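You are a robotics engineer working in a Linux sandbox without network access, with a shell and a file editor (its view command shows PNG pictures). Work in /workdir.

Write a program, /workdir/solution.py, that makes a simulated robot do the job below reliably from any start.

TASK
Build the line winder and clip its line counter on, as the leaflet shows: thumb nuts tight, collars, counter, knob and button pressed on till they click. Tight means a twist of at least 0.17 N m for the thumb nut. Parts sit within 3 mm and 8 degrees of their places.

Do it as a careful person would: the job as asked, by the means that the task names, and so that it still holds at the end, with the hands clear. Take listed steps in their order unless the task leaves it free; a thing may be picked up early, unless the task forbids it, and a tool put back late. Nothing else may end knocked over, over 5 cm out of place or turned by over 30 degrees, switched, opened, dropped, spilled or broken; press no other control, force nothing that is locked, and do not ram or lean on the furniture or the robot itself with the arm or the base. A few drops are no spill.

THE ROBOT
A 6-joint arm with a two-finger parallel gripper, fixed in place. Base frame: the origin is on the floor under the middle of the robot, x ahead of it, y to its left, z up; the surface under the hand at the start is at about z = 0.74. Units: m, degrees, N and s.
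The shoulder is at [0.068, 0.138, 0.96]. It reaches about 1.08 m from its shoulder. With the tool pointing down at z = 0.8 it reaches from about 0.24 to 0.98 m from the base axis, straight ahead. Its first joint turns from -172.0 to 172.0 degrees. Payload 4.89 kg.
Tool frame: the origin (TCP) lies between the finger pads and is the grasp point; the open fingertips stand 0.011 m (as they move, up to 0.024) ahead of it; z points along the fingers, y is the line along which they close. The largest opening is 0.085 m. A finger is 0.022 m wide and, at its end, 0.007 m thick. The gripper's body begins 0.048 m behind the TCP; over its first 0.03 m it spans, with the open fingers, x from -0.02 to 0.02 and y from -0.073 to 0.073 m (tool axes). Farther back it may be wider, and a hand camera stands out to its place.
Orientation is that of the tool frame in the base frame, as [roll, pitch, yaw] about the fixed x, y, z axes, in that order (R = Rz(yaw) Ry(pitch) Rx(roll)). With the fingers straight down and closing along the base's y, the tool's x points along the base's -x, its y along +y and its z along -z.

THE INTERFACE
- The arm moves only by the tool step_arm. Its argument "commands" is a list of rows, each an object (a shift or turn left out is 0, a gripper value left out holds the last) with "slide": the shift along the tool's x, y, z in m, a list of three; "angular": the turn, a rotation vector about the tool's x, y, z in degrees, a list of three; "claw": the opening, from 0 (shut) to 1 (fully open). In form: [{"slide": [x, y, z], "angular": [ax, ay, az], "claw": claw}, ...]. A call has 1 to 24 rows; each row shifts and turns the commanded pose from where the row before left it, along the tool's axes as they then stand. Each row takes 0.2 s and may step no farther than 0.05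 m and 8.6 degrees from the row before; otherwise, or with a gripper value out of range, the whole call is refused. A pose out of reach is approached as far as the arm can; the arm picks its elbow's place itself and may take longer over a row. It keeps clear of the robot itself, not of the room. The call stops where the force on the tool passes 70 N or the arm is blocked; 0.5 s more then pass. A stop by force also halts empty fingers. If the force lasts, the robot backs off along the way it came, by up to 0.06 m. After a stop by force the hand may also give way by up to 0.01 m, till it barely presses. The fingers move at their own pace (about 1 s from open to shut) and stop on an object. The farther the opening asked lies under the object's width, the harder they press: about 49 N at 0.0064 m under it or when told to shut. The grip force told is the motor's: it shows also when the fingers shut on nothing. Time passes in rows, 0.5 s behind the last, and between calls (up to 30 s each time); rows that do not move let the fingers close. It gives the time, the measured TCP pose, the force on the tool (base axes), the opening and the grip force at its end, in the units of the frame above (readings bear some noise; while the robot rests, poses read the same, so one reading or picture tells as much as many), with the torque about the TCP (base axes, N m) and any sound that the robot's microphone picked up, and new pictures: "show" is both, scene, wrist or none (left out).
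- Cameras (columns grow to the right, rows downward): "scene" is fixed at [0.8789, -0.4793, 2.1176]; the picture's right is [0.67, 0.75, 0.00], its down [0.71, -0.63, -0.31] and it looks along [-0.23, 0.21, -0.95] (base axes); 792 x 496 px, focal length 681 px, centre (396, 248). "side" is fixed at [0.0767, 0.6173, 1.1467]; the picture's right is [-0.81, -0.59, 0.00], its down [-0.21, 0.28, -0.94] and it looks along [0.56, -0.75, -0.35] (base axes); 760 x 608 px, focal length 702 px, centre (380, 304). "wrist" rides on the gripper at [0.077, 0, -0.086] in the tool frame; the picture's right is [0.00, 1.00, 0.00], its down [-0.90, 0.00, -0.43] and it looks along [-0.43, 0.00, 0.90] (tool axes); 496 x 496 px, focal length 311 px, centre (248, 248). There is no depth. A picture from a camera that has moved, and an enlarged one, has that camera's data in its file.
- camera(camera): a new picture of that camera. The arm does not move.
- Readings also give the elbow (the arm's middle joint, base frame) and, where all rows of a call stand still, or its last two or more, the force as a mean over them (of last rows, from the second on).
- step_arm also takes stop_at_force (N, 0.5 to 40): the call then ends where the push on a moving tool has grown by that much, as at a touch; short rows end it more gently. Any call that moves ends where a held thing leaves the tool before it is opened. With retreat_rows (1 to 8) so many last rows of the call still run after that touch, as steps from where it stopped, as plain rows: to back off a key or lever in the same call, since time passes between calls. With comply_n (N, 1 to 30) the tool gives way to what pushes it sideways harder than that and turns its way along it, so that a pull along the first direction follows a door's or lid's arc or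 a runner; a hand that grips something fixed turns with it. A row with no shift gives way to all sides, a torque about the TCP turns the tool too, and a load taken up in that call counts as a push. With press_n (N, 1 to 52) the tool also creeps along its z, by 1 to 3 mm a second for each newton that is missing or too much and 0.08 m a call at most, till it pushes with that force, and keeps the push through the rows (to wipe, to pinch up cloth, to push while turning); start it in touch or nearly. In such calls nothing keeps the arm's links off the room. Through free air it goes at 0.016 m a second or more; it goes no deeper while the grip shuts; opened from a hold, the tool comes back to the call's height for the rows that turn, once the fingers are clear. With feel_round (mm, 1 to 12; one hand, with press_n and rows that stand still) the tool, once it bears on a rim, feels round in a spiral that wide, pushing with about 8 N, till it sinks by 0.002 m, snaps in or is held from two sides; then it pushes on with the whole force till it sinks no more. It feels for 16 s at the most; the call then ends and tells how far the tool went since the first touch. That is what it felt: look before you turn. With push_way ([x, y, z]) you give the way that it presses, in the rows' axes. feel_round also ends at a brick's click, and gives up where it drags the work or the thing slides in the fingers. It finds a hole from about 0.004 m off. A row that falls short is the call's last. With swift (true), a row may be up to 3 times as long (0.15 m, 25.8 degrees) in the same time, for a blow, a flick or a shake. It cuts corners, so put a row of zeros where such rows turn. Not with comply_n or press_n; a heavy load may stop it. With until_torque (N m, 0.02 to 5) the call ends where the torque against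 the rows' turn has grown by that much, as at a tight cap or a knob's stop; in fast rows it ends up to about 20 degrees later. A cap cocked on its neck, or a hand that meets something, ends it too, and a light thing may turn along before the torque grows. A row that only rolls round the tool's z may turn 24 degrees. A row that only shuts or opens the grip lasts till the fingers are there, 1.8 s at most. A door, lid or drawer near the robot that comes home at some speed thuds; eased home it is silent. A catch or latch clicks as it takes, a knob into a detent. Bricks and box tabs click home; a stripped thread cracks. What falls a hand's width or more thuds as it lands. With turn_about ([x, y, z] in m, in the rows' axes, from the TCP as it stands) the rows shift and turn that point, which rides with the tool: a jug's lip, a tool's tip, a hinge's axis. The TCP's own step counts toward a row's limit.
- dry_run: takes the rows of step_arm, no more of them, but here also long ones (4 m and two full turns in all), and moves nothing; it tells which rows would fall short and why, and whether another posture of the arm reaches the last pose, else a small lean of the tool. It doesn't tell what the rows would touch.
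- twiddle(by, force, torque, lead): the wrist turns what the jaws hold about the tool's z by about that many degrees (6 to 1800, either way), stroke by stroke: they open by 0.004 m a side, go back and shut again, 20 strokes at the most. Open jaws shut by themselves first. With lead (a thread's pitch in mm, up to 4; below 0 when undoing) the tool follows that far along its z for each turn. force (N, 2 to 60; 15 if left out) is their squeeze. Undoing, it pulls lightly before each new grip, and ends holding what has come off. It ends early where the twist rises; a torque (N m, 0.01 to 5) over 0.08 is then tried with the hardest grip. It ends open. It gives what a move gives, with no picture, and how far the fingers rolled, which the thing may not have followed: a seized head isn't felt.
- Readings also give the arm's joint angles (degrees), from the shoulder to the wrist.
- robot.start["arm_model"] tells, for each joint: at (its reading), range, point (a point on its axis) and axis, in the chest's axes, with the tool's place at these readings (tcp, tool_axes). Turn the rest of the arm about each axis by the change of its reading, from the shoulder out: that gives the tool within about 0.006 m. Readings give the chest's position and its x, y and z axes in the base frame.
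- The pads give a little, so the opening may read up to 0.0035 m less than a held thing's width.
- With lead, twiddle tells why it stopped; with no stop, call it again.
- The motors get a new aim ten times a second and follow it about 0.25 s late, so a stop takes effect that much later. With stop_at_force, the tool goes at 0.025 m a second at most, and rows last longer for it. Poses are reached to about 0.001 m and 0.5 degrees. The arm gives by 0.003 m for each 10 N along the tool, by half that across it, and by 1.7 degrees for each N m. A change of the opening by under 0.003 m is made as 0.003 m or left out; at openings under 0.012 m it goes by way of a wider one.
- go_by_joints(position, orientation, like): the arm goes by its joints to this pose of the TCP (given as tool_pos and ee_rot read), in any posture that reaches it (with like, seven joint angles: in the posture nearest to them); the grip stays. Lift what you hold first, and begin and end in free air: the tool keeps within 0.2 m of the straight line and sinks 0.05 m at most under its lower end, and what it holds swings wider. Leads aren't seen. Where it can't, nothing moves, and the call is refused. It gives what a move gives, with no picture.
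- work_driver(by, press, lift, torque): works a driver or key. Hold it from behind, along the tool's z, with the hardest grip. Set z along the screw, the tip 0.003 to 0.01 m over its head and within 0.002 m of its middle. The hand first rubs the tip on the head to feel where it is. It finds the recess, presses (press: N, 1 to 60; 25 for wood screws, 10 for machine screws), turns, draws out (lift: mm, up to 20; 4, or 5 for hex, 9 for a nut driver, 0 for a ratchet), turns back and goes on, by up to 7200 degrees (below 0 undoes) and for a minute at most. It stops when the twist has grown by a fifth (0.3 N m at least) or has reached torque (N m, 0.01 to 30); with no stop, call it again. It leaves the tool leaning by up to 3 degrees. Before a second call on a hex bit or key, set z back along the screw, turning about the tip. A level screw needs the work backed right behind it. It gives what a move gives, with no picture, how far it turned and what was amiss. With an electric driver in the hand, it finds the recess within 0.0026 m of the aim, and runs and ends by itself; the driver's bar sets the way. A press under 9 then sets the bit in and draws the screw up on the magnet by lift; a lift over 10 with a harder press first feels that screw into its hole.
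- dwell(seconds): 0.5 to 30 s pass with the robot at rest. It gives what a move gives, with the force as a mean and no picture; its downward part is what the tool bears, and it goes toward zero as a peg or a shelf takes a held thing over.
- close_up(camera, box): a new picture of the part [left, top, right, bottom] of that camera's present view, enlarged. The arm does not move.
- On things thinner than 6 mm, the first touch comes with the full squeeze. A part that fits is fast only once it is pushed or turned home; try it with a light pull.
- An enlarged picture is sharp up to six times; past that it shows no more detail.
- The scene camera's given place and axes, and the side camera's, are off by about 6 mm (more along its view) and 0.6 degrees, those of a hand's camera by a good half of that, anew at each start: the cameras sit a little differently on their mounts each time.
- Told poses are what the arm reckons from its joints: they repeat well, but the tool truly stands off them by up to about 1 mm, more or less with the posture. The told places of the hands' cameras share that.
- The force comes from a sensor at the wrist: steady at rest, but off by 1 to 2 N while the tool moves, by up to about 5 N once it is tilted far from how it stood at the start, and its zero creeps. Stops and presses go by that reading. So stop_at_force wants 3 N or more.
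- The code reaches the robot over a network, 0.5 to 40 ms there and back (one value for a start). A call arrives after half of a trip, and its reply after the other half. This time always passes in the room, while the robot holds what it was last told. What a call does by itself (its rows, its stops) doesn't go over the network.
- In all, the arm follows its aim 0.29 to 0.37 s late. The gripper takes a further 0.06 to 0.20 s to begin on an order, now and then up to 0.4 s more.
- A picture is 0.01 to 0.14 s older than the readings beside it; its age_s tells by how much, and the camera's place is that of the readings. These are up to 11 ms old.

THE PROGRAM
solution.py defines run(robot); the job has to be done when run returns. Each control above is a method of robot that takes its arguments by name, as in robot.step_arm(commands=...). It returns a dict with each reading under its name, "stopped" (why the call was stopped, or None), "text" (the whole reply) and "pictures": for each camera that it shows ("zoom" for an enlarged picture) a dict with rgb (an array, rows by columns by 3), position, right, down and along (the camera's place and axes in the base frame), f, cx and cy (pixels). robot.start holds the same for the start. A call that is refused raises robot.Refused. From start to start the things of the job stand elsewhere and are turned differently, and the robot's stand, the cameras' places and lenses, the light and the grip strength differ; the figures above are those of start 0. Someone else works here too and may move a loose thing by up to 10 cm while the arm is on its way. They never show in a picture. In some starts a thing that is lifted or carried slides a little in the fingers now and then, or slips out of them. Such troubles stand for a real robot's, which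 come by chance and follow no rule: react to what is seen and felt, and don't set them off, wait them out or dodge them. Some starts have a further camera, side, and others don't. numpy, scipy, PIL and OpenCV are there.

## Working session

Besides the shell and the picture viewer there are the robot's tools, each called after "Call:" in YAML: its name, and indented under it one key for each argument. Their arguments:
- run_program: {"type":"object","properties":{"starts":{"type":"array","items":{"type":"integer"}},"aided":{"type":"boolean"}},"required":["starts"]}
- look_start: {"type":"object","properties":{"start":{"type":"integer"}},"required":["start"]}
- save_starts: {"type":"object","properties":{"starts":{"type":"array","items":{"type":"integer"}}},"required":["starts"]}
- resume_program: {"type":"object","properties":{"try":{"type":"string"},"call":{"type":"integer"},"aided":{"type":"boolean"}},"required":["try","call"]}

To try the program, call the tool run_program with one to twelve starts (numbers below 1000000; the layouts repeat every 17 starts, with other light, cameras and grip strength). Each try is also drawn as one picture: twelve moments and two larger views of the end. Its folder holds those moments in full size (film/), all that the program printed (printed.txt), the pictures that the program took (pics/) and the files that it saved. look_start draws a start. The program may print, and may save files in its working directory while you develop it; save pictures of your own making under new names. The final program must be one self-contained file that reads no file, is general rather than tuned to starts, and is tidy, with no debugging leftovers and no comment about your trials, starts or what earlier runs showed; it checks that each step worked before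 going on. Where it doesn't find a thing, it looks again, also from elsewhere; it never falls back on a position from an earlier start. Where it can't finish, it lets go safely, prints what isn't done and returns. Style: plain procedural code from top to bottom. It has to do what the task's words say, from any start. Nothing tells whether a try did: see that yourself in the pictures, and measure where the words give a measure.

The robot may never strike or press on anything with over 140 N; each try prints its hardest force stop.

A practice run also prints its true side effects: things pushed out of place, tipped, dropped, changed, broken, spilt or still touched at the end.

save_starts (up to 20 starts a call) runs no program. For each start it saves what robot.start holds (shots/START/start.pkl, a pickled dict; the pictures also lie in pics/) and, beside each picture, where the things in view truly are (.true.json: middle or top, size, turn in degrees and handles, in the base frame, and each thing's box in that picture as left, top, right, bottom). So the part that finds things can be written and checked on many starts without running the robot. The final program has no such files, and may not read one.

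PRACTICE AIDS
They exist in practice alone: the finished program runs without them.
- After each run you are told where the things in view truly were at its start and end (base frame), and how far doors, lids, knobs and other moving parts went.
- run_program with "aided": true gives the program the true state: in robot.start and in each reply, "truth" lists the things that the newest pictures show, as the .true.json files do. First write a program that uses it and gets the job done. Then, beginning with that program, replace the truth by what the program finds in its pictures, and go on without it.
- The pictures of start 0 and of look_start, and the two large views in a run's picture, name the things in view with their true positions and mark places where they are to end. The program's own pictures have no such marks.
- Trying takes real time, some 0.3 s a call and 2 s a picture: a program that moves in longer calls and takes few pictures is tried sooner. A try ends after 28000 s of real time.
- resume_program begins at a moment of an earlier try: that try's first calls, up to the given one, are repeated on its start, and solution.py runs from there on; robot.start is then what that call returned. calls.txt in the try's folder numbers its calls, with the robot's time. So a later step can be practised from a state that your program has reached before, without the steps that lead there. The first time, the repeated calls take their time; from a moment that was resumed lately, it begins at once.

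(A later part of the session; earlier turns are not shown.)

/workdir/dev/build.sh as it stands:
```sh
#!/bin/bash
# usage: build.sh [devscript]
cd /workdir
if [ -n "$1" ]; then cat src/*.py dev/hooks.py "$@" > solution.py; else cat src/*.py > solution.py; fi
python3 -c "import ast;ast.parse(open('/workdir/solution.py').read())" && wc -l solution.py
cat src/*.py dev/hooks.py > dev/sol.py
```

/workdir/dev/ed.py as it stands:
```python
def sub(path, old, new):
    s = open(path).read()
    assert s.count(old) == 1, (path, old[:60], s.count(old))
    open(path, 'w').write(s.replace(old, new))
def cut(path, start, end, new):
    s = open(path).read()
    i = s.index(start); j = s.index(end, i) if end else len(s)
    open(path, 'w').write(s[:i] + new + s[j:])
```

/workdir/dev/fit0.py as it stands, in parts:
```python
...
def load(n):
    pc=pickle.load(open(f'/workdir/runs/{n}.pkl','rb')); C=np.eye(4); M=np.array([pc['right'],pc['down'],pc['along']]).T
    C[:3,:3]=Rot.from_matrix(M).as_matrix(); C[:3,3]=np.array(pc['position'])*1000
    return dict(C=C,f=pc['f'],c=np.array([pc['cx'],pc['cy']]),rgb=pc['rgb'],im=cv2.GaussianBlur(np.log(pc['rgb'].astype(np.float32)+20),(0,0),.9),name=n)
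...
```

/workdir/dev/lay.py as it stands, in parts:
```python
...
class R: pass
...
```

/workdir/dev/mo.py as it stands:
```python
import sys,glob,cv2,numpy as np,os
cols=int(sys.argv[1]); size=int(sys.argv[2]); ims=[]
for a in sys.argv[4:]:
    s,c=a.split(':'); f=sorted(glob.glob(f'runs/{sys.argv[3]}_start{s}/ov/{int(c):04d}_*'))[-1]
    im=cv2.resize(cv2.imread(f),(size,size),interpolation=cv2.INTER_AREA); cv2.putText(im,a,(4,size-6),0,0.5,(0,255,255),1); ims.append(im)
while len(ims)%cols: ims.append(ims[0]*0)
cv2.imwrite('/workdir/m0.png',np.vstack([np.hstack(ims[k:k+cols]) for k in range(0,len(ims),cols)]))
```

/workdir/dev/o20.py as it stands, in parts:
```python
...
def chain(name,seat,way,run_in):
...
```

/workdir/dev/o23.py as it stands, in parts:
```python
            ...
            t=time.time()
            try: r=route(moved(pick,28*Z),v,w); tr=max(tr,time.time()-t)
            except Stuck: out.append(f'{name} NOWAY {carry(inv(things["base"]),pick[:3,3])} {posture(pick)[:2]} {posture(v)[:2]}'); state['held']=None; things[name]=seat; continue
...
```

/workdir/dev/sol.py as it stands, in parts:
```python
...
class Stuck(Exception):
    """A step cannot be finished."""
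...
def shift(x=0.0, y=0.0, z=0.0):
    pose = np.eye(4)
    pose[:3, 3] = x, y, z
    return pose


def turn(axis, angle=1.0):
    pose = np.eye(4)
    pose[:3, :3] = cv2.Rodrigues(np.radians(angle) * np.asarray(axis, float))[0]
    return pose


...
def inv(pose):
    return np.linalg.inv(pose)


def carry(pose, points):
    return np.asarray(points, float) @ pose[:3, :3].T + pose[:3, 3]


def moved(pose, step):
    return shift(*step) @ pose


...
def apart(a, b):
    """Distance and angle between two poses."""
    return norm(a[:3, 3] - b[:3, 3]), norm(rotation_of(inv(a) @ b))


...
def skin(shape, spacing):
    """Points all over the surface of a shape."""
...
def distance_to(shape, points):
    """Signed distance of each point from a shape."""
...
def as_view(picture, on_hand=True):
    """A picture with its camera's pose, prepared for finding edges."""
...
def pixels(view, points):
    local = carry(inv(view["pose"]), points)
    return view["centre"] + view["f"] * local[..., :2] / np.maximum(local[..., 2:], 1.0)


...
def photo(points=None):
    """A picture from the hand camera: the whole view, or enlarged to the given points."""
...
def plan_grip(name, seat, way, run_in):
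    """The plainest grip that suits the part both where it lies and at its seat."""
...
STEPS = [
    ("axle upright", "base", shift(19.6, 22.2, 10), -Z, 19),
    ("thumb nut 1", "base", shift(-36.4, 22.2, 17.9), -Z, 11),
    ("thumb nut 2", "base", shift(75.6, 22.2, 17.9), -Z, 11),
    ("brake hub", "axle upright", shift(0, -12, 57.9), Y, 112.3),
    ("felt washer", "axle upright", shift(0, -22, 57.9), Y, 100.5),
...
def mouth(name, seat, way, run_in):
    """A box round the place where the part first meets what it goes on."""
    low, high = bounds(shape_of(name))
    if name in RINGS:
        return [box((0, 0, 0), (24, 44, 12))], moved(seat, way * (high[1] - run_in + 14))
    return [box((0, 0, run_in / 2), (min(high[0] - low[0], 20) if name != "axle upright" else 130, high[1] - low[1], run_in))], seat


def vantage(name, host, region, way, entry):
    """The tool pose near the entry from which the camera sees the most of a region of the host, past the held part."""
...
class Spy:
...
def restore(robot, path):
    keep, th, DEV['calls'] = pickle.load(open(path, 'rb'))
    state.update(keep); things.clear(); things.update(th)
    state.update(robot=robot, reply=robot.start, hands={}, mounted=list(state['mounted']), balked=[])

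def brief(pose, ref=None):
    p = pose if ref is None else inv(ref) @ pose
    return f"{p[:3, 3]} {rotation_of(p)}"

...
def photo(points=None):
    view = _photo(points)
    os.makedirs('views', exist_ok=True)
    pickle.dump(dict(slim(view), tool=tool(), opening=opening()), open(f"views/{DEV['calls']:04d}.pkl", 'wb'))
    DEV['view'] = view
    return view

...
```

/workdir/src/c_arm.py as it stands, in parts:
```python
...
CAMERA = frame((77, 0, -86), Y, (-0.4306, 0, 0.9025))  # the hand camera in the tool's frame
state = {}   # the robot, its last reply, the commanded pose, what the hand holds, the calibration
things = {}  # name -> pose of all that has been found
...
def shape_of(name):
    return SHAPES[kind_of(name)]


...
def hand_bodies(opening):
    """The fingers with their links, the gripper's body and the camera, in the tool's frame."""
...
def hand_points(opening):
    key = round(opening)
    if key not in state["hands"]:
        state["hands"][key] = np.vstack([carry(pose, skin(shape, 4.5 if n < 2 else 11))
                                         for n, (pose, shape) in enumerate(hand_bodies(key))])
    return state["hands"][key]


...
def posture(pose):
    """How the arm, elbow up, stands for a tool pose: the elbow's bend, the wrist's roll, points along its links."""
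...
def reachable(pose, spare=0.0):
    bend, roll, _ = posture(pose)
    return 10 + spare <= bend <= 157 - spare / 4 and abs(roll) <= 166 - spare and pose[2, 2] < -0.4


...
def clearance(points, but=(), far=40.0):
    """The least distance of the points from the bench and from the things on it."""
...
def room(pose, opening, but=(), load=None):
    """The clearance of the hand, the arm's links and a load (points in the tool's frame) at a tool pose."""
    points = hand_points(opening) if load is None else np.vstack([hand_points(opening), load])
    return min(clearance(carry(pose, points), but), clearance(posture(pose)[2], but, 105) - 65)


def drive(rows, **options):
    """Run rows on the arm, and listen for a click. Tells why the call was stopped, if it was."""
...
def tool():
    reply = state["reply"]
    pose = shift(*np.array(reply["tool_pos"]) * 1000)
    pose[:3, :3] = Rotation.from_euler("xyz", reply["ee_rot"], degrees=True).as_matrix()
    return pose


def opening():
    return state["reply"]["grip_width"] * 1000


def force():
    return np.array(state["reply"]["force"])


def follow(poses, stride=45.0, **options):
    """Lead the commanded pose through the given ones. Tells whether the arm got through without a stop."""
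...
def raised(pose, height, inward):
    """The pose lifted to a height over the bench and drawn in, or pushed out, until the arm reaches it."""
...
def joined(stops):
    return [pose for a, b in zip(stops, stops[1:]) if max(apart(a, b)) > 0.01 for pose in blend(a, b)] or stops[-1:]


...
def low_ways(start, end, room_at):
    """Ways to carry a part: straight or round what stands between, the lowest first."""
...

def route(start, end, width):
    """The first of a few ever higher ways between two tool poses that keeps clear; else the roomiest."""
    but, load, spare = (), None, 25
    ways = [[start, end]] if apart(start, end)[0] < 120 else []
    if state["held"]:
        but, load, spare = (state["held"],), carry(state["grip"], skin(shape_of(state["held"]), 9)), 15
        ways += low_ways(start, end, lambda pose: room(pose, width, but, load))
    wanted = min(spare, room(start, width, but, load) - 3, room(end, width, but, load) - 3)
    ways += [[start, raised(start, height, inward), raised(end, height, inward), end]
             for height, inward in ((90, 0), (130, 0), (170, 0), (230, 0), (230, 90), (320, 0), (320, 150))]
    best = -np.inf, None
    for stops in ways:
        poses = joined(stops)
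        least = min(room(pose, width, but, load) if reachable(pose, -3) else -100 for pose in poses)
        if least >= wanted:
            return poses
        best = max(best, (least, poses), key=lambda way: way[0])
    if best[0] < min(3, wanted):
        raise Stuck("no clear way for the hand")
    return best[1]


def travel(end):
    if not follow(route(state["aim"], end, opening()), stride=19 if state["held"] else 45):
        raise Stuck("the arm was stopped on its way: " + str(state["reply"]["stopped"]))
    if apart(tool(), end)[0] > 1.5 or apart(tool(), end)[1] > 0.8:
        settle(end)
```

```bash
cd /workdir/dev && cat > /tmp/t.py <<'E'
import sys; sys.path.insert(0,'/workdir/dev')
from lay import *
import glob,sol
class Rb: start=pickle.load(open('/workdir/shots/5/start.pkl','rb'))
restore(Rb,[f for f in sorted(glob.glob('/workdir/runs/020_start73/ck_*')) if 'block' in f][-1]); print(brief(things['leaflet'],things['base']))
real=things['leaflet']
for L in (real,things['base']@shift(150,50,0)@turn(Y,28.6)):
    things['leaflet']=L
    name,host,seat,way,run_in=STEPS[16]; seat, way = things[host] @ seat, things[host][:3, :3] @ way
    state['held']=None
    g,w,pick,place=plan_grip(name,seat,way,run_in); state.update(held=name,grip=g); state['reply']=dict(state['reply'],grip_width=w/1000)
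    v=vantage(name,host,mouth(name,seat,way,run_in),way,moved(place,-way*(run_in+4)))
    start=moved(pick,28*Z); load=carry(g,skin(shape_of(name),9)); R=lambda p: room(p,w,(name,),load)
    print(brief(pick,things['base']),R(pick),R(start),R(v))
    for st in low_ways(start,v,R)+[[start, raised(start, h, i), raised(v, h, i), v] for h, i in ((130, 0), (230, 0), (230, 90), (320, 0), (320, 150))]:
        print([round(R(p)) if reachable(p,-3) else 'x' for p in joined(st)])
E
python3 /tmp/t.py
```

```text
[180.42  -8.39   0.29] [ 0.42 28.71 -1.75]
[201.3  281.3   26.23] [-99.06 150.29  -0.01] -0.0635653622823611 27.93643463771764 16.206550826485167
[27, 25, 22, 20, 20, 22, 25, 28, 28, 28, 34, 31, 26, 29, 28, 28, 26, 24, 26, 26, 26, 26, 16]
[40, 40, 40, 40, 40, 40, 40, 40, 40, 40, 40, 40, 40, 40, 38, 34, 33, 32, 30, 26, 25, 25, 25, 25, 16]
[40, 40, 40, 40, 40, 40, 40, 40, 40, 40, 40, 40, 40, 40, 40, 40, 40, 40, 40, 40, 40, 40, 40, 40, 40, 40, 40, 40, 40, 40, 16]
[40, 40, 40, 40, 40, 40, 40, 40, 40, 40, 40, 40, 40, 40, 40, 40, 40, 40, 40, 40, 40, 40, 40, 40, 40, 40, 40, 40, 40, 40, 38, 16]
[40, 40, 40, 40, 40, 40, 40, 40, 40, 40, 40, 40, 40, 40, 40, 40, 40, 40, 40, 40, 40, 40, 40, 40, 40, 40, 40, 40, 40, 40, 40, 40, 40, 40, 16]
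[40, 40, 40, 40, 40, 40, 40, 40, 40, 40, 40, 40, 40, 40, 40, 40, 40, 40, 40, 40, 40, 40, 40, 40, 40, 40, 40, 40, 40, 40, 40, 40, 40, 40, 40, 40, 40, 16]
[201.78 282.43  28.09] [142.55  93.95 -18.76] -0.06356536228247478 10.485591755740876 16.206554034675094
[3, 0, 3, 17, 22, 36, 37, 38, 38, 38, 29, 31, 25, 24, 16]
[3, 0, 1, 20, 40, 40, 40, 40, 28, 40, 40, 33, 30, 26, 28, 28, 28, 16]
[4, 1, 0, 0, 10, 25, 40, 35, 30, 23, 23, 16]
[1, 0, 9, 24, 40, 40, 40, 40, 40, 40, 40, 40, 40, 40, 40, 40, 40, 16]
[0, 7, 30, 40, 40, 40, 40, 40, 40, 40, 40, 40, 40, 40, 40, 40, 40, 16]
[0, 1, 19, 39, 40, 40, 40, 40, 40, 40, 40, 40, 40, 40, 40, 40, 40, 40, 40, 40, 40, 16]
[0, 9, 34, 40, 40, 40, 40, 40, 40, 40, 40, 40, 40, 40, 40, 40, 40, 40, 40, 40, 40, 40, 40, 40, 16]
```

```bash
cd /workdir && python3 - <<'E'
import sys; sys.path.insert(0,'/workdir/dev')
from ed import *
A='src/c_arm.py'
cut(A,'def route(','def travel(','''def high_ways(start, end):
    """Ever higher ways over what stands between, then ways that step aside before they rise or after they sink."""
    for height, inward in ((90, 0), (130, 0), (170, 0), (230, 0), (230, 90), (320, 0), (320, 150)):
        yield [start, raised(start, height, inward), raised(end, height, inward), end]
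    for heading in range(0, 360, 45):
        step = carry(turn(Z, heading), (70, 0, 15))
        for first, last in ((moved(start, step), end), (start, moved(end, step))):
            yield [start, first, raised(first, 230, 0), raised(last, 230, 0), last, end]


def route(start, end):
    """Poses on the first way between two tool poses that keeps clear; else on the roomiest."""
    but, load = (), None
    if state["held"]:
        but, load = (state["held"],), carry(state["grip"], skin(shape_of(state["held"]), 9))

    def room_at(pose):
        return room(pose, opening(), but, load)

    wanted = min(15 if state["held"] else 25, room_at(start) - 3, room_at(end) - 3)
    short = [[start, end]] if apart(start, end)[0] < 120 else []
    best = min(3, wanted), None
    for stops in itertools.chain(short, low_ways(start, end, room_at) if state["held"] else [], high_ways(start, end)):
        poses = joined(stops)
        if all(reachable(pose, -3) for pose in poses) and (least := min(map(room_at, poses))) >= best[0]:
            best = least, poses
            if least >= wanted:
                break
    if best[1] is None:
        raise Stuck("no clear way for the hand")
    return best[1]


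''')
sub(A,'route(state["aim"], end, opening())','route(state["aim"], end)')
s=open('dev/o23.py').read().replace("route(moved(pick,28*Z),v,w)","route(moved(pick,28*Z),v)"); open('dev/o23.py','w').write(s)
E
grep -n "route(" src/*.py; dev/build.sh dev/x8.py; cd dev; python3 o23.py 5 0
```

```text
src/c_arm.py:247:def route(start, end):
src/c_arm.py:271:    if not follow(route(state["aim"], end), stride=19 if state["held"] else 45):
2012 solution.py
5 0.7 1.0 uprig 104/47/29 1 58/42/22 2 109/50/21 hub 98/57/34 washe 84/60/36 spool 35/33/14 space 70/61/18 colla 67/40/24 disc 37/36/8 spool 33/32/20 colla 76/50/12 rail 59/44/34 3 53/45/15 4 56/45/8 shoe 60/44/31 count 61/38/22 block 202/126/42 guide 82/36/30 knob 103/62/31 butto 101/49/15
0 0.7 0.9 uprig 104/50/29 1 58/38/22 2 45/36/14 hub 98/57/34 washe 74/52/34 spool 35/33/14 space 70/60/18 colla 67/40/24 disc 37/37/10 spool 52/34/16 colla 48/48/18 rail 58/46/21 3 64/48/19 4 56/46/27 shoe 63/42/47 block 107/33/13 guide 83/45/34 knob 109/52/13 butto 105/43/29
```

```bash
cd /workdir && f(){ echo "== $1 $2-$3"; awk -F'[][]' -v a=$2 -v b=$3 '$2>=a && $2<=b' runs/021_start$1/say.txt | grep -v "turn\|as sighted\|identify\|comb" | cut -c1-150; }; f 82 189 428 | head -50; f 83 653 760
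```

```text
== 82 189-428
[189] made out thumb nut 2 fit 0.81 [-166.45   10.48   14.82] [166.39 -68.28  -1.48]
[192] locate thumb nut 2 fit 0.74 [ 0.02 -0.14 -0.01] [-0.   -0.01  0.21]
[197] gripped thumb nut 2 23.9 23.6 [ 0.6  1.4 -1.4] 48.8
[205] locate thumb nut 2 fit 0.73 [-1.03  0.   -0.03] [ 0.01 -0.01 -0.  ]
[208] gripped thumb nut 2 23.9 23.6 [-0.7  1.4 -2. ] 48.9
[216] locate thumb nut 2 fit 0.82 [1.3  0.25 0.05] [ 0.01 -0.01 -0.  ]
[219] gripped thumb nut 2 23.7 23.6 [-0.3  2.6 -1.8] 49.1
[227] locate thumb nut 2 fit 0.96 [ 3.76 -1.52 -0.04] [-0.    0.02 -0.3 ]
[231] gripped thumb nut 2 23.9 23.6 [ 0.1  1.7 -2.2] 49.0
[235] in hand thumb nut 2 fit 0.90 [-0.04  0.05  0.71] [-0.08 -0.14 -0.  ]
[236] host thumb nut 2 fit 0.91 [-0.31  0.56  0.35] [ 0.01  0.02 -0.3 ]
[241] try 0 0 in -2.89 [-9.9  -0.8  -9.75] [ 0.03 -0.11 -0.07] [-1.4  2.5 -1.2]
[244] try 1 0 in -3.29 [ -9.29  -0.03 -10.92] [ 0.03 -0.11 -0.07] [-1.5  2.5 -1.2]
[247] try -1 0 in -2.69 [-9.96  0.29 -9.4 ] [-0.07 -0.11 -0.07] [-1.   2.1 -1.6]
[250] try 0 1 in -2.79 [ -9.46   0.87 -10.04] [ 0.03 -0.11 -0.07] [-1.2  2.4 -1.4]
[253] try 0 -1 in -2.69 [-9.59 -0.59 -9.78] [ 0.03 -0.11 -0.07] [-1.6  2.2 -1.9]
[256] in hand thumb nut 2 fit 0.92 [-0.86  0.08  0.25] [-0.1   0.27  0.  ]
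[257] host thumb nut 2 fit 0.91 [-0.24  0.57  0.39] [ 0.01  0.01 -0.31]
[260] try 0 0 in -2.36 [-9.64  0.32 -9.26] [-0.05  0.16  0.01] [-1.3  2.7 -0.9]
[263] try 1 1 in -2.46 [ -8.52   1.42 -10.52] [-0.05  0.06  0.01] [-1.5  2.5 -1.7]
[266] try -1 -1 in -2.56 [-10.35  -0.48  -8.82] [-0.05 -0.04  0.01] [-1.5  2.4 -1.1]
[269] try 1 -1 in -2.46 [ -8.69  -0.98 -10.35] [-0.05 -0.04  0.01] [-1.4  2.4 -1.6]
[274] try -1 1 in -2.46 [-10.44   0.93  -8.59] [-0.05 -0.04  0.01] [-0.9  2.5 -1.7]
[277] try 2 0 in -2.56 [ -7.92  -0.52 -11.26] [-0.05 -0.04  0.01] [-1.1  2.2 -1.8]
[282] try -2 0 in -2.46 [-11.23  -0.39  -7.8 ] [-0.05 -0.04  0.01] [-1.   2.9 -1.6]
[291] locate thumb nut 2 fit 0.97 [ 0.29  0.27 -0.02] [-0.    0.01  0.01]
[294] gripped thumb nut 2 23.9 23.6 [-0.2  1.9 -2.2] 48.8
[297] in hand thumb nut 2 fit 0.91 [ 0.09 -0.02  0.73] [ 0.1  -0.12  0.  ]
[298] host thumb nut 2 fit 0.91 [-0.1   0.5   0.47] [ 0.01  0.01 -0.29]
[301] try 0 0 in -2.98 [-9.9   0.25 -9.88] [ 0.12  0.12 -0.09] [-0.9  2.7 -1.3]
[305] try 1 0 in -2.78 [ -8.72  -0.02 -10.77] [ 0.12  0.02 -0.09] [-1.1  2.8 -1.2]
[308] try -1 0 in -2.78 [-10.26  -0.38  -9.24] [ 0.12  0.02 -0.09] [-1.4  2.7 -1.9]
[312] try 0 1 in -2.78 [-9.87  1.16 -9.62] [ 0.12  0.02 -0.09] [-1.3  2.8 -1.8]
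[315] try 0 -1 in -2.88 [-9.7  -1.02 -9.95] [ 0.12  0.02 -0.09] [-1.8  2.  -1.8]
[318] in hand thumb nut 2 fit 0.91 [-0.85  0.07  0.2 ] [ 0.07  0.44 -0.  ]
[319] host thumb nut 2 fit 0.91 [-0.3   0.41  0.34] [ 0.01  0.01 -0.3 ]
[322] try 0 0 in -2.72 [-9.47  0.   -9.93] [ 0.13 -0.14 -0.08] [-1.   2.4 -0.7]
[325] try 1 1 in -2.62 [ -8.84   0.94 -10.41] [ 0.13 -0.14 -0.08] [-0.9  2.2 -0.8]
[328] try -1 -1 in -2.72 [-10.32  -0.68  -9.08] [ 0.13 -0.14 -0.08] [-1.3  2.1 -1.4]
[331] try 1 -1 in -2.72 [ -8.61  -0.48 -10.8 ] [ 0.13 -0.14 -0.08] [-1.1  2.5 -1.8]
[334] try -1 1 in -2.62 [-10.05   0.78  -9.2 ] [ 0.13 -0.14 -0.08] [-0.3  3.3 -1.5]
[337] try 2 0 in -2.82 [ -8.25   0.56 -11.3 ] [ 0.13 -0.14 -0.08] [-0.9  3.  -1.8]
[342] try -2 0 in -2.62 [-11.03  -0.39  -8.23] [ 0.13 -0.14 -0.08] [-0.9  1.9 -1.6]
[351] locate thumb nut 2 fit 0.97 [ 0.75 -0.57 -0.01] [-0.    0.01  0.7 ]
[354] gripped thumb nut 2 23.9 23.6 [ 0.   2.9 -2.1] 49.3
[357] in hand thumb nut 2 fit 0.88 [0.7  0.09 1.03] [-0.06 -0.01 -0.  ]
[358] host thumb nut 2 fit 0.92 [-0.24  0.51  0.28] [ 0.02  0.02 -0.29]
[361] try 0 0 in -2.91 [ -9.62  -0.18 -10.05] [ 0.06 -0.09  0.09] [-1.2  2.3 -1.2]
[364] try 1 0 in -2.81 [ -8.88   0.07 -10.65] [-0.02 -0.09  0.02] [-0.5  2.8 -1.2]
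== 83 653-760
[653] INJECT shaft collar [-136.95  104.73   77.8 ] [   0.57 -179.9    -0.01]
[653] LOST shaft collar time: 1064.7 tool_pos: [0.4355, -0.0254, 0.8172] ee_rot: [180.0, -0.1, -179.7] force: [0.0, -0.7, -0.9] ft_torque: [0.05, -0.0
[655] forget shaft collar
[663] made out shaft collar fit 0.77 [-116.72   78.38    6.52] [90.06  0.4  -1.42]
[666] locate shaft collar fit 0.73 [ 0.09 -0.29 -0.01] [-0.   -0.01  0.12]
[671] gripped shaft collar 22.8 22.8 [-0.6 -0.6  0.4] 46.3
[680] locate shaft collar fit 0.73 [-1.12  0.35  0.01] [-0.01 -0.   -0.  ]
[683] gripped shaft collar 22.8 22.8 [-0.3 -0.8 -1.8] 45.6
[692] locate shaft collar fit 0.75 [ 2.1   3.36 -0.06] [-0.03  0.01 -0.69]
[696] gripped shaft collar 22.4 22.8 [ 1.1 -0.6  0.3] 45.8
[699] in hand shaft collar fit 0.71 [ 1.31 -0.2   0.11] [ 0.   -1.39 -0.  ]
[699] slid shaft collar fit 0.83 [-0.3  -0.17  2.58] [ 0.04 -1.55  0.02]
[700] host shaft collar fit 0.84 [-0.12  0.16  0.15] [-0.    0.    0.03]
[702] early touch 3.66
[705] in hand shaft collar fit 0.82 [ 0.79 -0.02  0.1 ] [0.   0.98 0.  ]
[706] host shaft collar fit 0.85 [-0.29  0.22  0.08] [-0.   -0.    0.13]
[708] early touch 5.41
[709] LOST shaft collar time: 1148.1 tool_pos: [0.4676, -0.0255, 0.8278] ee_rot: [179.9, -0.7, -179.9] force: [0.7, -0.5, -0.8] ft_torque: [0.03, 0.11
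[713] hangs shaft collar fit 0.51 [-4.9   0.12 -0.52] [-0.01 -5.    0.98]
[713] forget shaft collar
[721] made out shaft collar fit 0.81 [-143.37  127.56    7.07] [89.77  0.59 -0.98]
[724] locate shaft collar fit 0.69 [ 0.29  0.83 -0.  ] [0.   0.03 5.66]
[727] gripped shaft collar 23.2 22.8 [-2.7 -1.1  0. ] 45.7
[735] locate shaft collar fit 0.79 [ 3.13  1.8  -0.1 ] [-0.03  0.01 -0.02]
[738] gripped shaft collar 22.4 22.8 [ 0.7 -0.4 -1.1] 46.1
[739] LOST shaft collar time: 1190.6 tool_pos: [0.3193, -0.0908, 0.8095] ee_rot: [-165.2, 0.2, 60.1] force: [0.6, -0.4, -1.5] ft_torque: [0.01, 0.13, 
[744] locate shaft collar fit 0.03 [ 6.26  1.75 -0.  ] [ 0.   -0.    7.21]
[744] forget shaft collar
[752] made out shaft collar fit 0.72 [-241.21   62.03    6.67] [90.1  -0.57  0.61]
[755] locate shaft collar fit 0.73 [-0.95  0.56 -0.01] [-0.01 -0.01 -6.14]
[758] gripped shaft collar 23.2 22.8 [ 0.4 -0.2 -2.1] 46.0
```

```bash
cd /workdir && grep -A1 "^\[\(239\|240\|241\)\]" runs/021_start82/log.txt | cut -c1-420; python3 dev/mo.py 4 420 021 82:216 82:227 82:235 82:236 83:696 2>/dev/null || python3 dev/mo.py 4 420 021 82:216 82:227 82:235 82:236 83:692 83:699 83:700 83:735
```

```text
[239] step_arm {'commands': 1}
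    time: 393.5 | tool_pos: [0.6137, 0.5172, 0.8001] | ee_rot: [-180.0, 44.9, -30.2] | force: [-0.8, 1.7, -1.6] | ft_torque: [-0.07, 0.03, 0.15] | grip_width: 0.0239 | grasp_force: 49.1 | joint angles: [22.2, 59.5, 0.0, 53.4, 81.6, 56.0, -137.3] | elbow: [0.396, 0.1449, 1.1759] | joints allow a turn about the tool's z of: [310.0, -30.0] | chest position: [0.0, 0.0, 0.96] | chest axes: [[1.0, 0.0, 0.0], [0.0, 1.0, 0.0
[240] step_arm {'commands': 1}
    time: 394.4 | tool_pos: [0.6143, 0.5189, 0.7999] | ee_rot: [179.9, 44.9, -30.2] | force: [-1.4, 1.7, -2.2] | ft_torque: [-0.08, 0.02, 0.15] | grip_width: 0.0239 | grasp_force: 48.5 | joint angles: [22.3, 59.6, 0.0, 53.1, 81.5, 56.0, -137.3] | elbow: [0.397, 0.1461, 1.175] | joints allow a turn about the tool's z of: [310.0, -30.0] | chest position: [0.0, 0.0, 0.96] | chest axes: [[1.0, 0.0, 0.0], [0.0, 1.0, 0.0],
[241] step_arm {'commands': 2, 'stop_at_force': 8}
    time: 395.5 | tool_pos: [0.6143, 0.5189, 0.7999] | ee_rot: [-180.0, 44.9, -30.2] | force: [-1.4, 2.5, -1.2] | ft_torque: [-0.11, 0.03, 0.18] | grip_width: 0.0239 | grasp_force: 49.1 | joint angles: [22.3, 59.7, 0.0, 53.1, 81.5, 56.0, -137.3] | elbow: [0.397, 0.1461, 1.175] | joints allow a turn about the tool's z of: [310.0, -30.0] | chest position: [0.0, 0.0, 0.96] | chest axes: [[1.0, 0.0, 0.0], [0.0, 1.0, 0.0]
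```

View /workdir/m0.png

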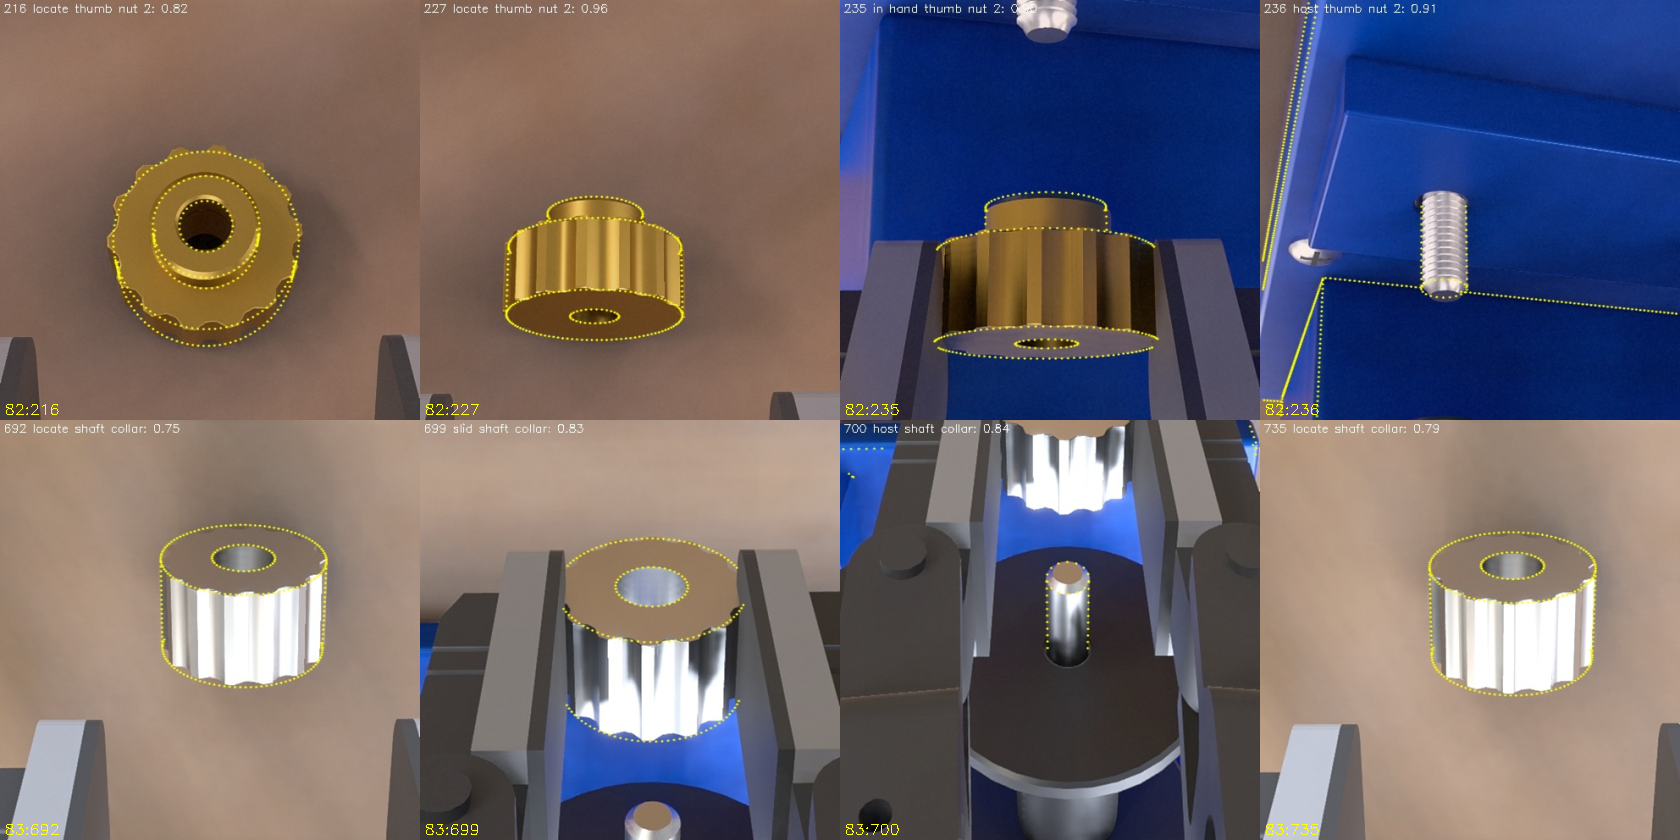

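```bash
cd /workdir && grep -A1 "^\[\(241\)\]" runs/021_start82/log.txt | cut -c420-900; grep -A1 "^\[\(696\|697\|698\|701\|702\|707\|708\|709\)\]" runs/021_start83/log.txt | sed 's/| joint angles.*chest axes[^|]*//' | cut -c1-420
```

```text
], [0.0, 0.0, 1.0]] | stopped in row 2: the force on the tool changed by as much as was asked; the commanded pose now lies on the row's line, as far along as the tool got
[696] step_arm {'commands': 1}
    time: 1133.8 | tool_pos: [0.3194, -0.0894, 0.7745] | ee_rot: [-164.9, 0.1, 59.3] | force: [1.1, -0.6, 0.3] | mean force: [0.79, -0.64, -0.22] | ft_torque: [0.07, 0.18, 0.03] | grip_width: 0.0224 | grasp_force: 45.8 
--
[697] step_arm {'commands': 3}
    time: 1135.0 | tool_pos: [0.3193, -0.0889, 0.8096] | ee_rot: [-165.0, 0.1, 59.3] | force: [0.2, -0.6, -1.5] | ft_torque: [0.06, 0.1, -0.01] | grip_width: 0.0224 | grasp_force: 46.0 
[698] step_arm {'commands': 18}
    time: 1139.9 | tool_pos: [0.4365, -0.0251, 0.8167] | ee_rot: [-180.0, 0.1, 179.7] | force: [0.3, -0.8, -0.8] | ft_torque: [0.08, 0.04, 0.03] | grip_width: 0.0224 | grasp_force: 46.2 
--
[701] step_arm {'commands': 2}
    time: 1141.2 | tool_pos: [0.4665, -0.0252, 0.8162] | ee_rot: [-179.9, -2.0, 179.7] | force: [-3.7, 0.1, -1.6] | ft_torque: [0.01, 0.17, 0.04] | grip_width: 0.0224 | grasp_force: 46.2 
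[702] step_arm {'commands': 2, 'stop_at_force': 6}
    time: 1142.4 | tool_pos: [0.4673, -0.0254, 0.812] | ee_rot: [-179.9, -1.7, 179.6] | force: [-1.0, 0.1, -0.3] | ft_torque: [0.03, 0.04, 0.04] | grip_width: 0.0224 | grasp_force: 46.0 | stopped in row 2: the force on the tool changed by as much as was asked; the commanded pose now lies on the row's line, as far along as the tool got
--
[707] step_arm {'commands': 2}
    time: 1146.1 | tool_pos: [0.4663, -0.0254, 0.8199] | ee_rot: [180.0, -0.8, -179.9] | force: [-4.2, -1.5, -2.1] | ft_torque: [-0.05, 0.12, 0.02] | grip_width: 0.022 | grasp_force: 44.9 
[708] step_arm {'commands': 3, 'stop_at_force': 6}
    time: 1147.2 | tool_pos: [0.4677, -0.0245, 0.8138] | ee_rot: [179.9, -0.7, -179.9] | force: [3.3, -0.3, -7.6] | ft_torque: [0.0, 0.07, 0.03] | grip_width: 0.022 | grasp_force: 46.1 | stopped in row 3: the force on the tool changed by as much as was asked; the commanded pose now lies on the row's line, as far along as the tool got
--
[709] step_arm {'commands': 1}
    time: 1148.1 | tool_pos: [0.4676, -0.0255, 0.8278] | ee_rot: [179.9, -0.7, -179.9] | force: [0.7, -0.5, -0.8] | ft_torque: [0.03, 0.11, 0.03] | grip_width: 0.0 | grasp_force: 37.2 | stopped in row 1: the held thing left the tool; the commanded pose is now the measured one
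```

```bash
cd /workdir/dev && cat > /tmp/t.py <<'E'
import sys; sys.path.insert(0,'/workdir/dev')
from lay import *
import glob,sol
def P(pos,rot):
    p=shift(*np.array(pos)*1000); p[:3,:3]=Rotation.from_euler('xyz',rot,degrees=True).as_matrix(); return p
def near(p,w,but):
    out=[]
    for n,(q,s) in enumerate(hand_bodies(w)):
      for m,piece in enumerate(s):
        pts=carry(p@q,skin([piece],2))
        for k,t in things.items():
            if k!=but:
                d=distance_to(shape_of(k),carry(inv(t),pts)); out.append((round(d.min(),1),n,m,k,np.round(carry(inv(p),pts[d.argmin()])).tolist(),np.round(carry(inv(things['base']),pts[d.argmin()])).tolist()))
    for o in sorted(out)[:5]: print(o)
    print('links',clearance(posture(p)[2],(but,),200))
class Rb: start=pickle.load(open('/workdir/shots/14/start.pkl','rb'))
restore(Rb,[f for f in sorted(glob.glob('/workdir/runs/021_start82/ck_*')) if 'nut_2' in f][-1])
p=P([0.6143, 0.5189, 0.7999],[-180.0, 44.9, -30.2]); print(brief(p,things['base'])); near(p,23.9,'thumb nut 2')
class Rb: start=pickle.load(open('/workdir/shots/15/start.pkl','rb'))
restore(Rb,[f for f in sorted(glob.glob('/workdir/runs/021_start83/ck_*')) if 'shaft_collar' in f][-1])
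p=P([0.4673, -0.0254, 0.812],[-179.9, -1.7, 179.6]); print(brief(p,things['base'])); near(p,22.4,'shaft collar')
E
python3 /tmp/t.py; ls /workdir/runs/021_start82 /workdir/runs/021_start82/film | head -60
```

```text
[78.96 12.51 59.6 ] [-115.34   88.66   47.65]
(np.float64(9.9), 1, 0, 'base', [11.0, 12.0, 24.0], [65.0, 18.0, 35.0])
(np.float64(11.2), 0, 0, 'base', [11.0, -12.0, 24.0], [88.0, 25.0, 35.0])
(np.float64(14.5), 1, 1, 'axle upright', [-8.0, 25.0, 20.0], [50.0, 25.0, 51.0])
(np.float64(17.5), 0, 0, 'axle upright', [11.0, -14.0, 24.0], [90.0, 25.0, 35.0])
(np.float64(17.5), 1, 0, 'axle upright', [11.0, 12.0, 24.0], [65.0, 18.0, 35.0])
links 137.1208500641339
[-105.15  104.77   72.6 ] [  -0.52 -178.3     0.14]
(np.float64(6.8), 1, 0, 'base', [-11.0, 11.0, 24.0], [-95.0, 116.0, 48.0])
(np.float64(7.7), 0, 0, 'base', [-11.0, -11.0, 24.0], [-95.0, 93.0, 48.0])
(np.float64(14.6), 1, 1, 'base', [-8.0, 18.0, 20.0], [-98.0, 123.0, 52.0])
(np.float64(15.4), 0, 1, 'base', [-8.0, -18.0, 20.0], [-98.0, 86.0, 52.0])
(np.float64(16.0), 5, 0, 'take-up spool', [-20.0, 13.0, -15.0], [-85.0, 118.0, 87.0])
links 190.81109307822567
/workdir/runs/021_start82:
calls.txt
ck_0026_cal.pkl
ck_0052_axle_upright.pkl
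ck_0080_thumb_nut_1.pkl
ck_0168_thumb_nut_2.pkl
ck_0517_brake_hub.pkl
ck_0608_felt_washer.pkl
ck_0653_braid_spool.pkl
ck_0722_brass_spacer.pkl
ck_0791_axle_collar.pkl
ck_0857_drive_disc.pkl
ck_0897_take-up_spool.pkl
ck_0938_shaft_collar.pkl
ck_0991_counter_rail.pkl
ck_1182_tool_block.pkl
ck_1286_line_guide.pkl
ck_1316_speed_knob.pkl
ck_1486_jog_button.pkl
ck_1526_end.pkl
film
film.png
log.txt
ov
pics
printed.txt
say.txt
solution.py
views

/workdir/runs/021_start82/film:
00_0s.png
01_56s.png
02_143s.png
03_228s.png
04_354s.png
05_544s.png
06_850s.png
07_1055s.png
08_1319s.png
09_1629s.png
10_2230s.png
11_2483s.png
```

```bash
cd /workdir && python3 -c "
import cv2
a=cv2.imread('runs/021_start82/film/05_544s.png'); print(a.shape); cv2.imwrite('m0.png',cv2.resize(a,None,fx=1.5,fy=1.5))"; grep -A1 "^\[\(237\|238\|242\|243\|244\|245\|246\|247\)\]" runs/021_start82/log.txt | sed 's/| joint angles.*chest axes[^|]*//' | cut -c1-260;  awk -F'[][]' '$2>=400 && $2<=440' runs/021_start82/say.txt | cut -c1-140
```

```text
(400, 640, 3)
[237] step_arm {'commands': 1}
    time: 391.3 | tool_pos: [0.6139, 0.5176, 0.8127] | ee_rot: [179.9, 44.9, -30.2] | force: [-1.8, 1.9, -2.8] | ft_torque: [-0.06, 0.02, 0.12] | grip_width: 0.0239 | grasp_force: 48.6 
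[238] step_arm {'commands': 3, 'stop_at_force': 6}
    time: 392.6 | tool_pos: [0.6146, 0.5176, 0.8002] | ee_rot: [179.9, 44.9, -30.2] | force: [-1.2, 1.9, -2.0] | ft_torque: [-0.11, 0.0, 0.16] | grip_width: 0.0239 | grasp_force: 48.8 
--
[242] step_arm {'commands': 1}
    time: 396.4 | tool_pos: [0.6143, 0.5189, 0.7999] | ee_rot: [179.9, 44.9, -30.2] | force: [-1.5, 2.3, -2.1] | ft_torque: [-0.09, 0.05, 0.16] | grip_width: 0.0239 | grasp_force: 48.5 
[243] step_arm {'commands': 1}
    time: 397.3 | tool_pos: [0.615, 0.5176, 0.8003] | ee_rot: [179.9, 44.9, -30.2] | force: [-1.4, 2.6, -1.6] | ft_torque: [-0.16, 0.02, 0.22] | grip_width: 0.0239 | grasp_force: 48.5 
[244] step_arm {'commands': 2, 'stop_at_force': 8}
    time: 398.4 | tool_pos: [0.615, 0.5176, 0.8003] | ee_rot: [-180.0, 44.9, -30.2] | force: [-1.5, 2.5, -1.2] | ft_torque: [-0.09, 0.03, 0.18] | grip_width: 0.0239 | grasp_force: 48.4 | stopped in row 2: the force on the tool changed by as much as was asked; 
--
[245] step_arm {'commands': 1}
    time: 399.3 | tool_pos: [0.615, 0.5175, 0.8003] | ee_rot: [179.9, 44.9, -30.2] | force: [-1.4, 2.6, -1.5] | ft_torque: [-0.14, -0.01, 0.21] | grip_width: 0.0239 | grasp_force: 48.7 
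[246] step_arm {'commands': 1}
    time: 400.2 | tool_pos: [0.6136, 0.518, 0.7998] | ee_rot: [179.9, 44.9, -30.2] | force: [-0.7, 1.5, -2.5] | ft_torque: [-0.02, 0.11, 0.18] | grip_width: 0.0239 | grasp_force: 49.0 
[247] step_arm {'commands': 2, 'stop_at_force': 8}
    time: 401.3 | tool_pos: [0.6135, 0.5181, 0.7997] | ee_rot: [179.9, 44.9, -30.2] | force: [-1.0, 2.1, -1.6] | ft_torque: [-0.03, 0.11, 0.18] | grip_width: 0.0239 | grasp_force: 49.0 | stopped in row 2: the force on the tool changed by as much as was asked; 
[402] try -2 0 in -2.38 [-11.2   -0.33  -7.71] [-0.16  0.01  0.02] [-0.6  1.9 -1. ]
[410] locate thumb nut 2 fit 0.95 [ 0.78  0.77 -0.04] [-0.    0.01 -0.08]
[413] gripped thumb nut 2 23.9 23.6 [ 0.   2.6 -2.4] 49.0
[415] LOST thumb nut 2 time: 596.0 tool_pos: [0.4453, 0.2314, 0.8117] ee_rot: [171.6, -44.8, -164.7] force: [-0.5, 2.2, -3.0] ft_torque: [-0
[420] locate thumb nut 2 fit 0.29 [-0.12  3.84 -0.03] [-0.    0.02 -0.55]
[420] forget thumb nut 2
[424] identify thumb nut 2 fit 0.61 [-263.16  -53.3    -0.08] [  0.    -0.01 -44.9 ]
[428] as sighted thumb nut 2 fit 0.65 [-263.1   -52.74   -0.12] [  0.67   0.08 -44.81]
[428] made out thumb nut 2 fit 0.71 [-263.1   -52.74   -0.12] [  0.67   0.08 -44.81]
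[431] locate thumb nut 2 fit 0.64 [-0.1   0.13 -0.  ] [ 0.02  0.01 -0.03]
[434] gripped thumb nut 2 23.9 23.6 [ 0.   1.3 -0.2] 48.7
[437] in hand thumb nut 2 fit 0.74 [-0.21 -0.12 -0.01] [ 0.01  0.16 -0.  ]
[438] host thumb nut 2 fit 0.97 [-0.56  0.13 -0.36] [-0.02  0.02  0.03]
```

View /workdir/m0.png

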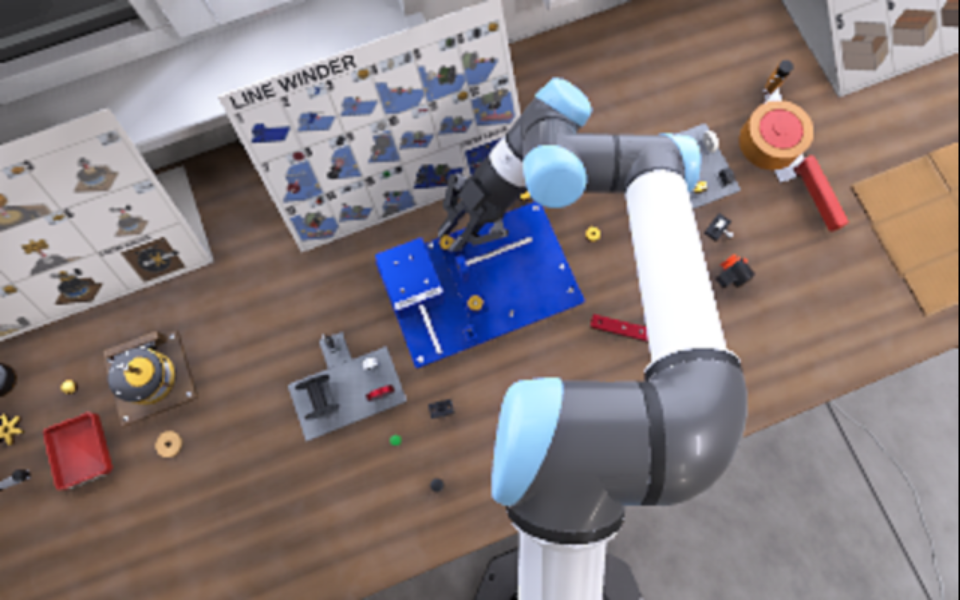

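```bash
cd /workdir/dev && ls ../runs/021_start82/pics | head -5; cat > /tmp/t.py <<'E'
import sys; sys.path.insert(0,'/workdir/dev')
from lay import *
import glob,sol
def P(pos,rot):
    p=shift(*np.array(pos)*1000); p[:3,:3]=Rotation.from_euler('xyz',rot,degrees=True).as_matrix(); return p
class Rb: start=pickle.load(open('/workdir/shots/14/start.pkl','rb'))
restore(Rb,[f for f in sorted(glob.glob('/workdir/runs/021_start82/ck_*')) if 'nut_2' in f][-1])
p=P([0.6143, 0.5189, 0.7999],[-180.0, 44.9, -30.2]); b=inv(things['base'])
print(brief(things['base']),brief(things['leaflet'],things['base']),carry(b,(p@CAMERA)[:3,3]))
for k,t in things.items():
    d=distance_to(shape_of(k),carry(inv(t),carry(p,hand_points(24)))); 
    if d.min()<60: print(k,d.min(),hand_points(24)[d.argmin()])
print(carry(b,posture(p)[2]))
E
python3 /tmp/t.py; python3 -c "
import cv2
a=cv2.imread('/workdir/runs/021_start82/film/05_544s.png')[60:220,250:450]; cv2.imwrite('/workdir/m0.png',cv2.resize(a,None,fx=5,fy=5,interpolation=cv2.INTER_CUBIC))"
```

```text
000_scene.json
000_scene.png
000_side.json
000_side.png
000_wrist.json
[567.19 454.3  740.31] [-0.    0.01 44.9 ] [163.73  51.29  -0.2 ] [-0.18 28.68 -0.01] [108.59 -98.87  66.17]
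base 9.97066030301432 [11.   12.   24.15]
leaflet 51.856954667046296 [ 14.   -66.7  -71.28]
axle upright 14.49611499531286 [-8.   25.   20.15]
thumb nut 3 41.37504458185895 [ 90.97   5.   -80.44]
[[ 113.79 -118.46  195.61]
 [ 122.86 -152.57  231.03]
 [  83.38 -136.15  256.95]
 [  43.87 -119.72  282.89]
 [  15.45 -188.05  282.88]
 [  -7.6  -243.45  282.88]
 [ -74.35 -215.68  313.2 ]
 [-141.11 -187.91  343.51]
 [-207.86 -160.15  373.83]]
```

View /workdir/m0.png

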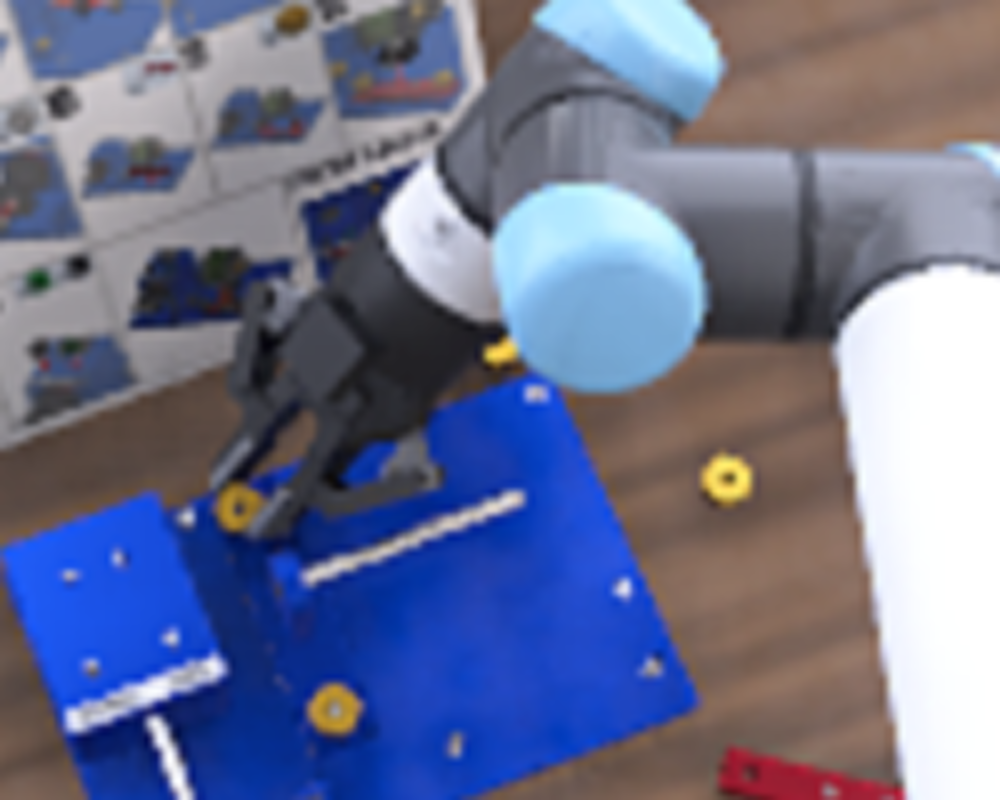

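```bash
cd /workdir && sed -n 238,243p runs/021_start82/calls.txt | cut -c1-200; cat runs/021_start82/pics/000_side.json | head -c 600; cat > dev/x9.py <<'E'
def dev_run(robot):
    robot = Spy(robot)
    restore(robot, '/workdir/runs/021_start82/ck_0168_thumb_nut_2.pkl'); state['aim'] = tool()
    for cam in ('scene', 'side'):
        v = as_view(robot.camera(camera=cam)['pictures'][cam], False)
        u, w = pixels(v, carry(tool(), (20, 0, -50))).astype(int).tolist(); h = 70 if cam == 'scene' else 130
        z = robot.close_up(camera=cam, box=[u - h, w - h, u + h, w + h])['pictures']['zoom']
        pickle.dump((z, tool()), open(cam + '.pkl', 'wb')); cv2.imwrite(cam + '_z.png', np.asarray(z['rgb'])[..., ::-1])
    cv2.imwrite('wrist_z.png', photo()['rgb'][..., ::-1])
    for dz in (3, -1, -1, -1, -1, -1, -1, -1):
        follow([moved(state['aim'], dz * Z)]); drive([{}] * 4)
        print(tool()[:3, 3], state['reply']['mean force'] if 'mean force' in state['reply'] else force(), state['reply']['ft_torque'])
    cv2.imwrite('wrist_z2.png', photo()['rgb'][..., ::-1])
    follow([moved(state['aim'], 30 * Z)])
run = dev_run
E
dev/build.sh dev/x9.py
```

```text
238 392.6 s step_arm
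239 393.5 s step_arm
240 394.4 s step_arm
241 395.5 s step_arm
242 396.4 s step_arm
243 397.3 s step_arm
{"position": [0.7954, -0.4935, 1.2057], "right": [0.9777, 0.21, 0.0], "down": [0.0831, -0.3871, -0.9183], "along": [-0.1928, 0.8978, -0.3959], "f": 740.5, "cx": 380.0, "cy": 304.0, "age_s": 0.088}1976 solution.py
```

Call:
resume_program:
  try: "021_start82"
  call: 240

```text
start 82: the program ran to its end; ended at 415 s after 23 calls; force stops 0; side effects: sp nut2 is still touched; picture: runs/022_start82/film.png
truly, at the start (base frame, m): axle upright middle [0.41, 0.701, 0.777], turned 136.0 degrees; brake hub middle [0.919, 0.218, 0.768], turned 45.0 degrees; felt washer middle [0.953, 0.184, 0.764], turned 45.0 degrees; braid spool middle [0.85, 0.253, 0.79], turned 45.0 degrees; brass spacer middle [0.869, 0.172, 0.756], turned 45.0 degrees; drive disc middle [0.333, 0.524, 0.769], turned -45.0 degrees; empty take-up spool middle [0.288, 0.611, 0.773], turned -45.0 degrees; counter rail middle [0.589, 0.194, 0.752], turned 99.0 degrees; counter shoe middle [0.815, 0.112, 0.751], turned -15.0 degrees; line guide middle [0.375, 0.632, 0.779], turned -45.0 degrees; tool block middle [0.35, 0.428, 0.747], turned 126.0 degrees; axle collar middle [0.904, 0.137, 0.759], turned 45.0 degrees; shaft collar middle [0.37, 0.561, 0.757], turned -45.0 degrees; clip-on line counter middle [0.746, 0.071, 0.758], turned 149.0 degrees; thumb nut middle [0.398, 0.285, 0.747], turned -104.0 degrees; thumb nut middle [0.719, 0.31, 0.747], turned 3.0 degrees
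truly, at the end (base frame, m): axle upright middle [0.602, 0.448, 0.787], turned 43.0 degrees; brake hub middle [0.919, 0.218, 0.768], turned 45.0 degrees; felt washer middle [0.953, 0.184, 0.764], turned 45.0 degrees; braid spool middle [0.85, 0.253, 0.79], turned 45.0 degrees; brass spacer middle [0.869, 0.172, 0.756], turned 45.0 degrees; drive disc middle [0.333, 0.524, 0.769], turned -45.0 degrees; empty take-up spool middle [0.288, 0.611, 0.773], turned -45.0 degrees; counter rail middle [0.589, 0.194, 0.752], turned 99.0 degrees; counter shoe middle [0.815, 0.112, 0.751], turned -15.0 degrees; line guide middle [0.375, 0.632, 0.779], turned -45.0 degrees; tool block middle [0.35, 0.428, 0.747], turned 126.0 degrees; axle collar middle [0.904, 0.137, 0.759], turned 45.0 degrees; shaft collar middle [0.37, 0.561, 0.757], turned -45.0 degrees; clip-on line counter middle [0.746, 0.071, 0.758], turned 149.0 degrees; thumb nut middle [0.526, 0.444, 0.765], turned -33.0 degrees; thumb nut middle [0.719, 0.31, 0.747], turned 3.0 degrees
[ WARN:0@245.223] global loadsave.cpp:1063 imwrite_ Unsupported depth image for selected encoder is fallbacked to CV_8U.
[614.4 518.4 802.8] [-0.81, 2.41, -3.02] [-0.09, 0.15, 0.22]
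[614.3 518.5 801.7] [-0.65, 1.87, -2.92] [-0.04, 0.14, 0.17]
[614.5 518.8 800.5] [-0.76, 2.36, -2.98] [-0.12, 0.17, 0.26]
[614.4 518.6 799.9] [-1.09, 2.77, -1.62] [-0.12, 0.14, 0.23]
[614.4 518.6 799.9] [-1.42, 2.68, 0.22] [-0.12, 0.16, 0.26]
[614.5 518.6 799.9] [-1.88, 2.51, 2.54] [-0.12, 0.2, 0.27]
[614.6 518.6 799.8] [-2.35, 2.29, 4.76] [-0.11, 0.23, 0.28]
[614.8 518.6 799.8] [-2.86, 2.13, 6.97] [-0.08, 0.28, 0.27]
```

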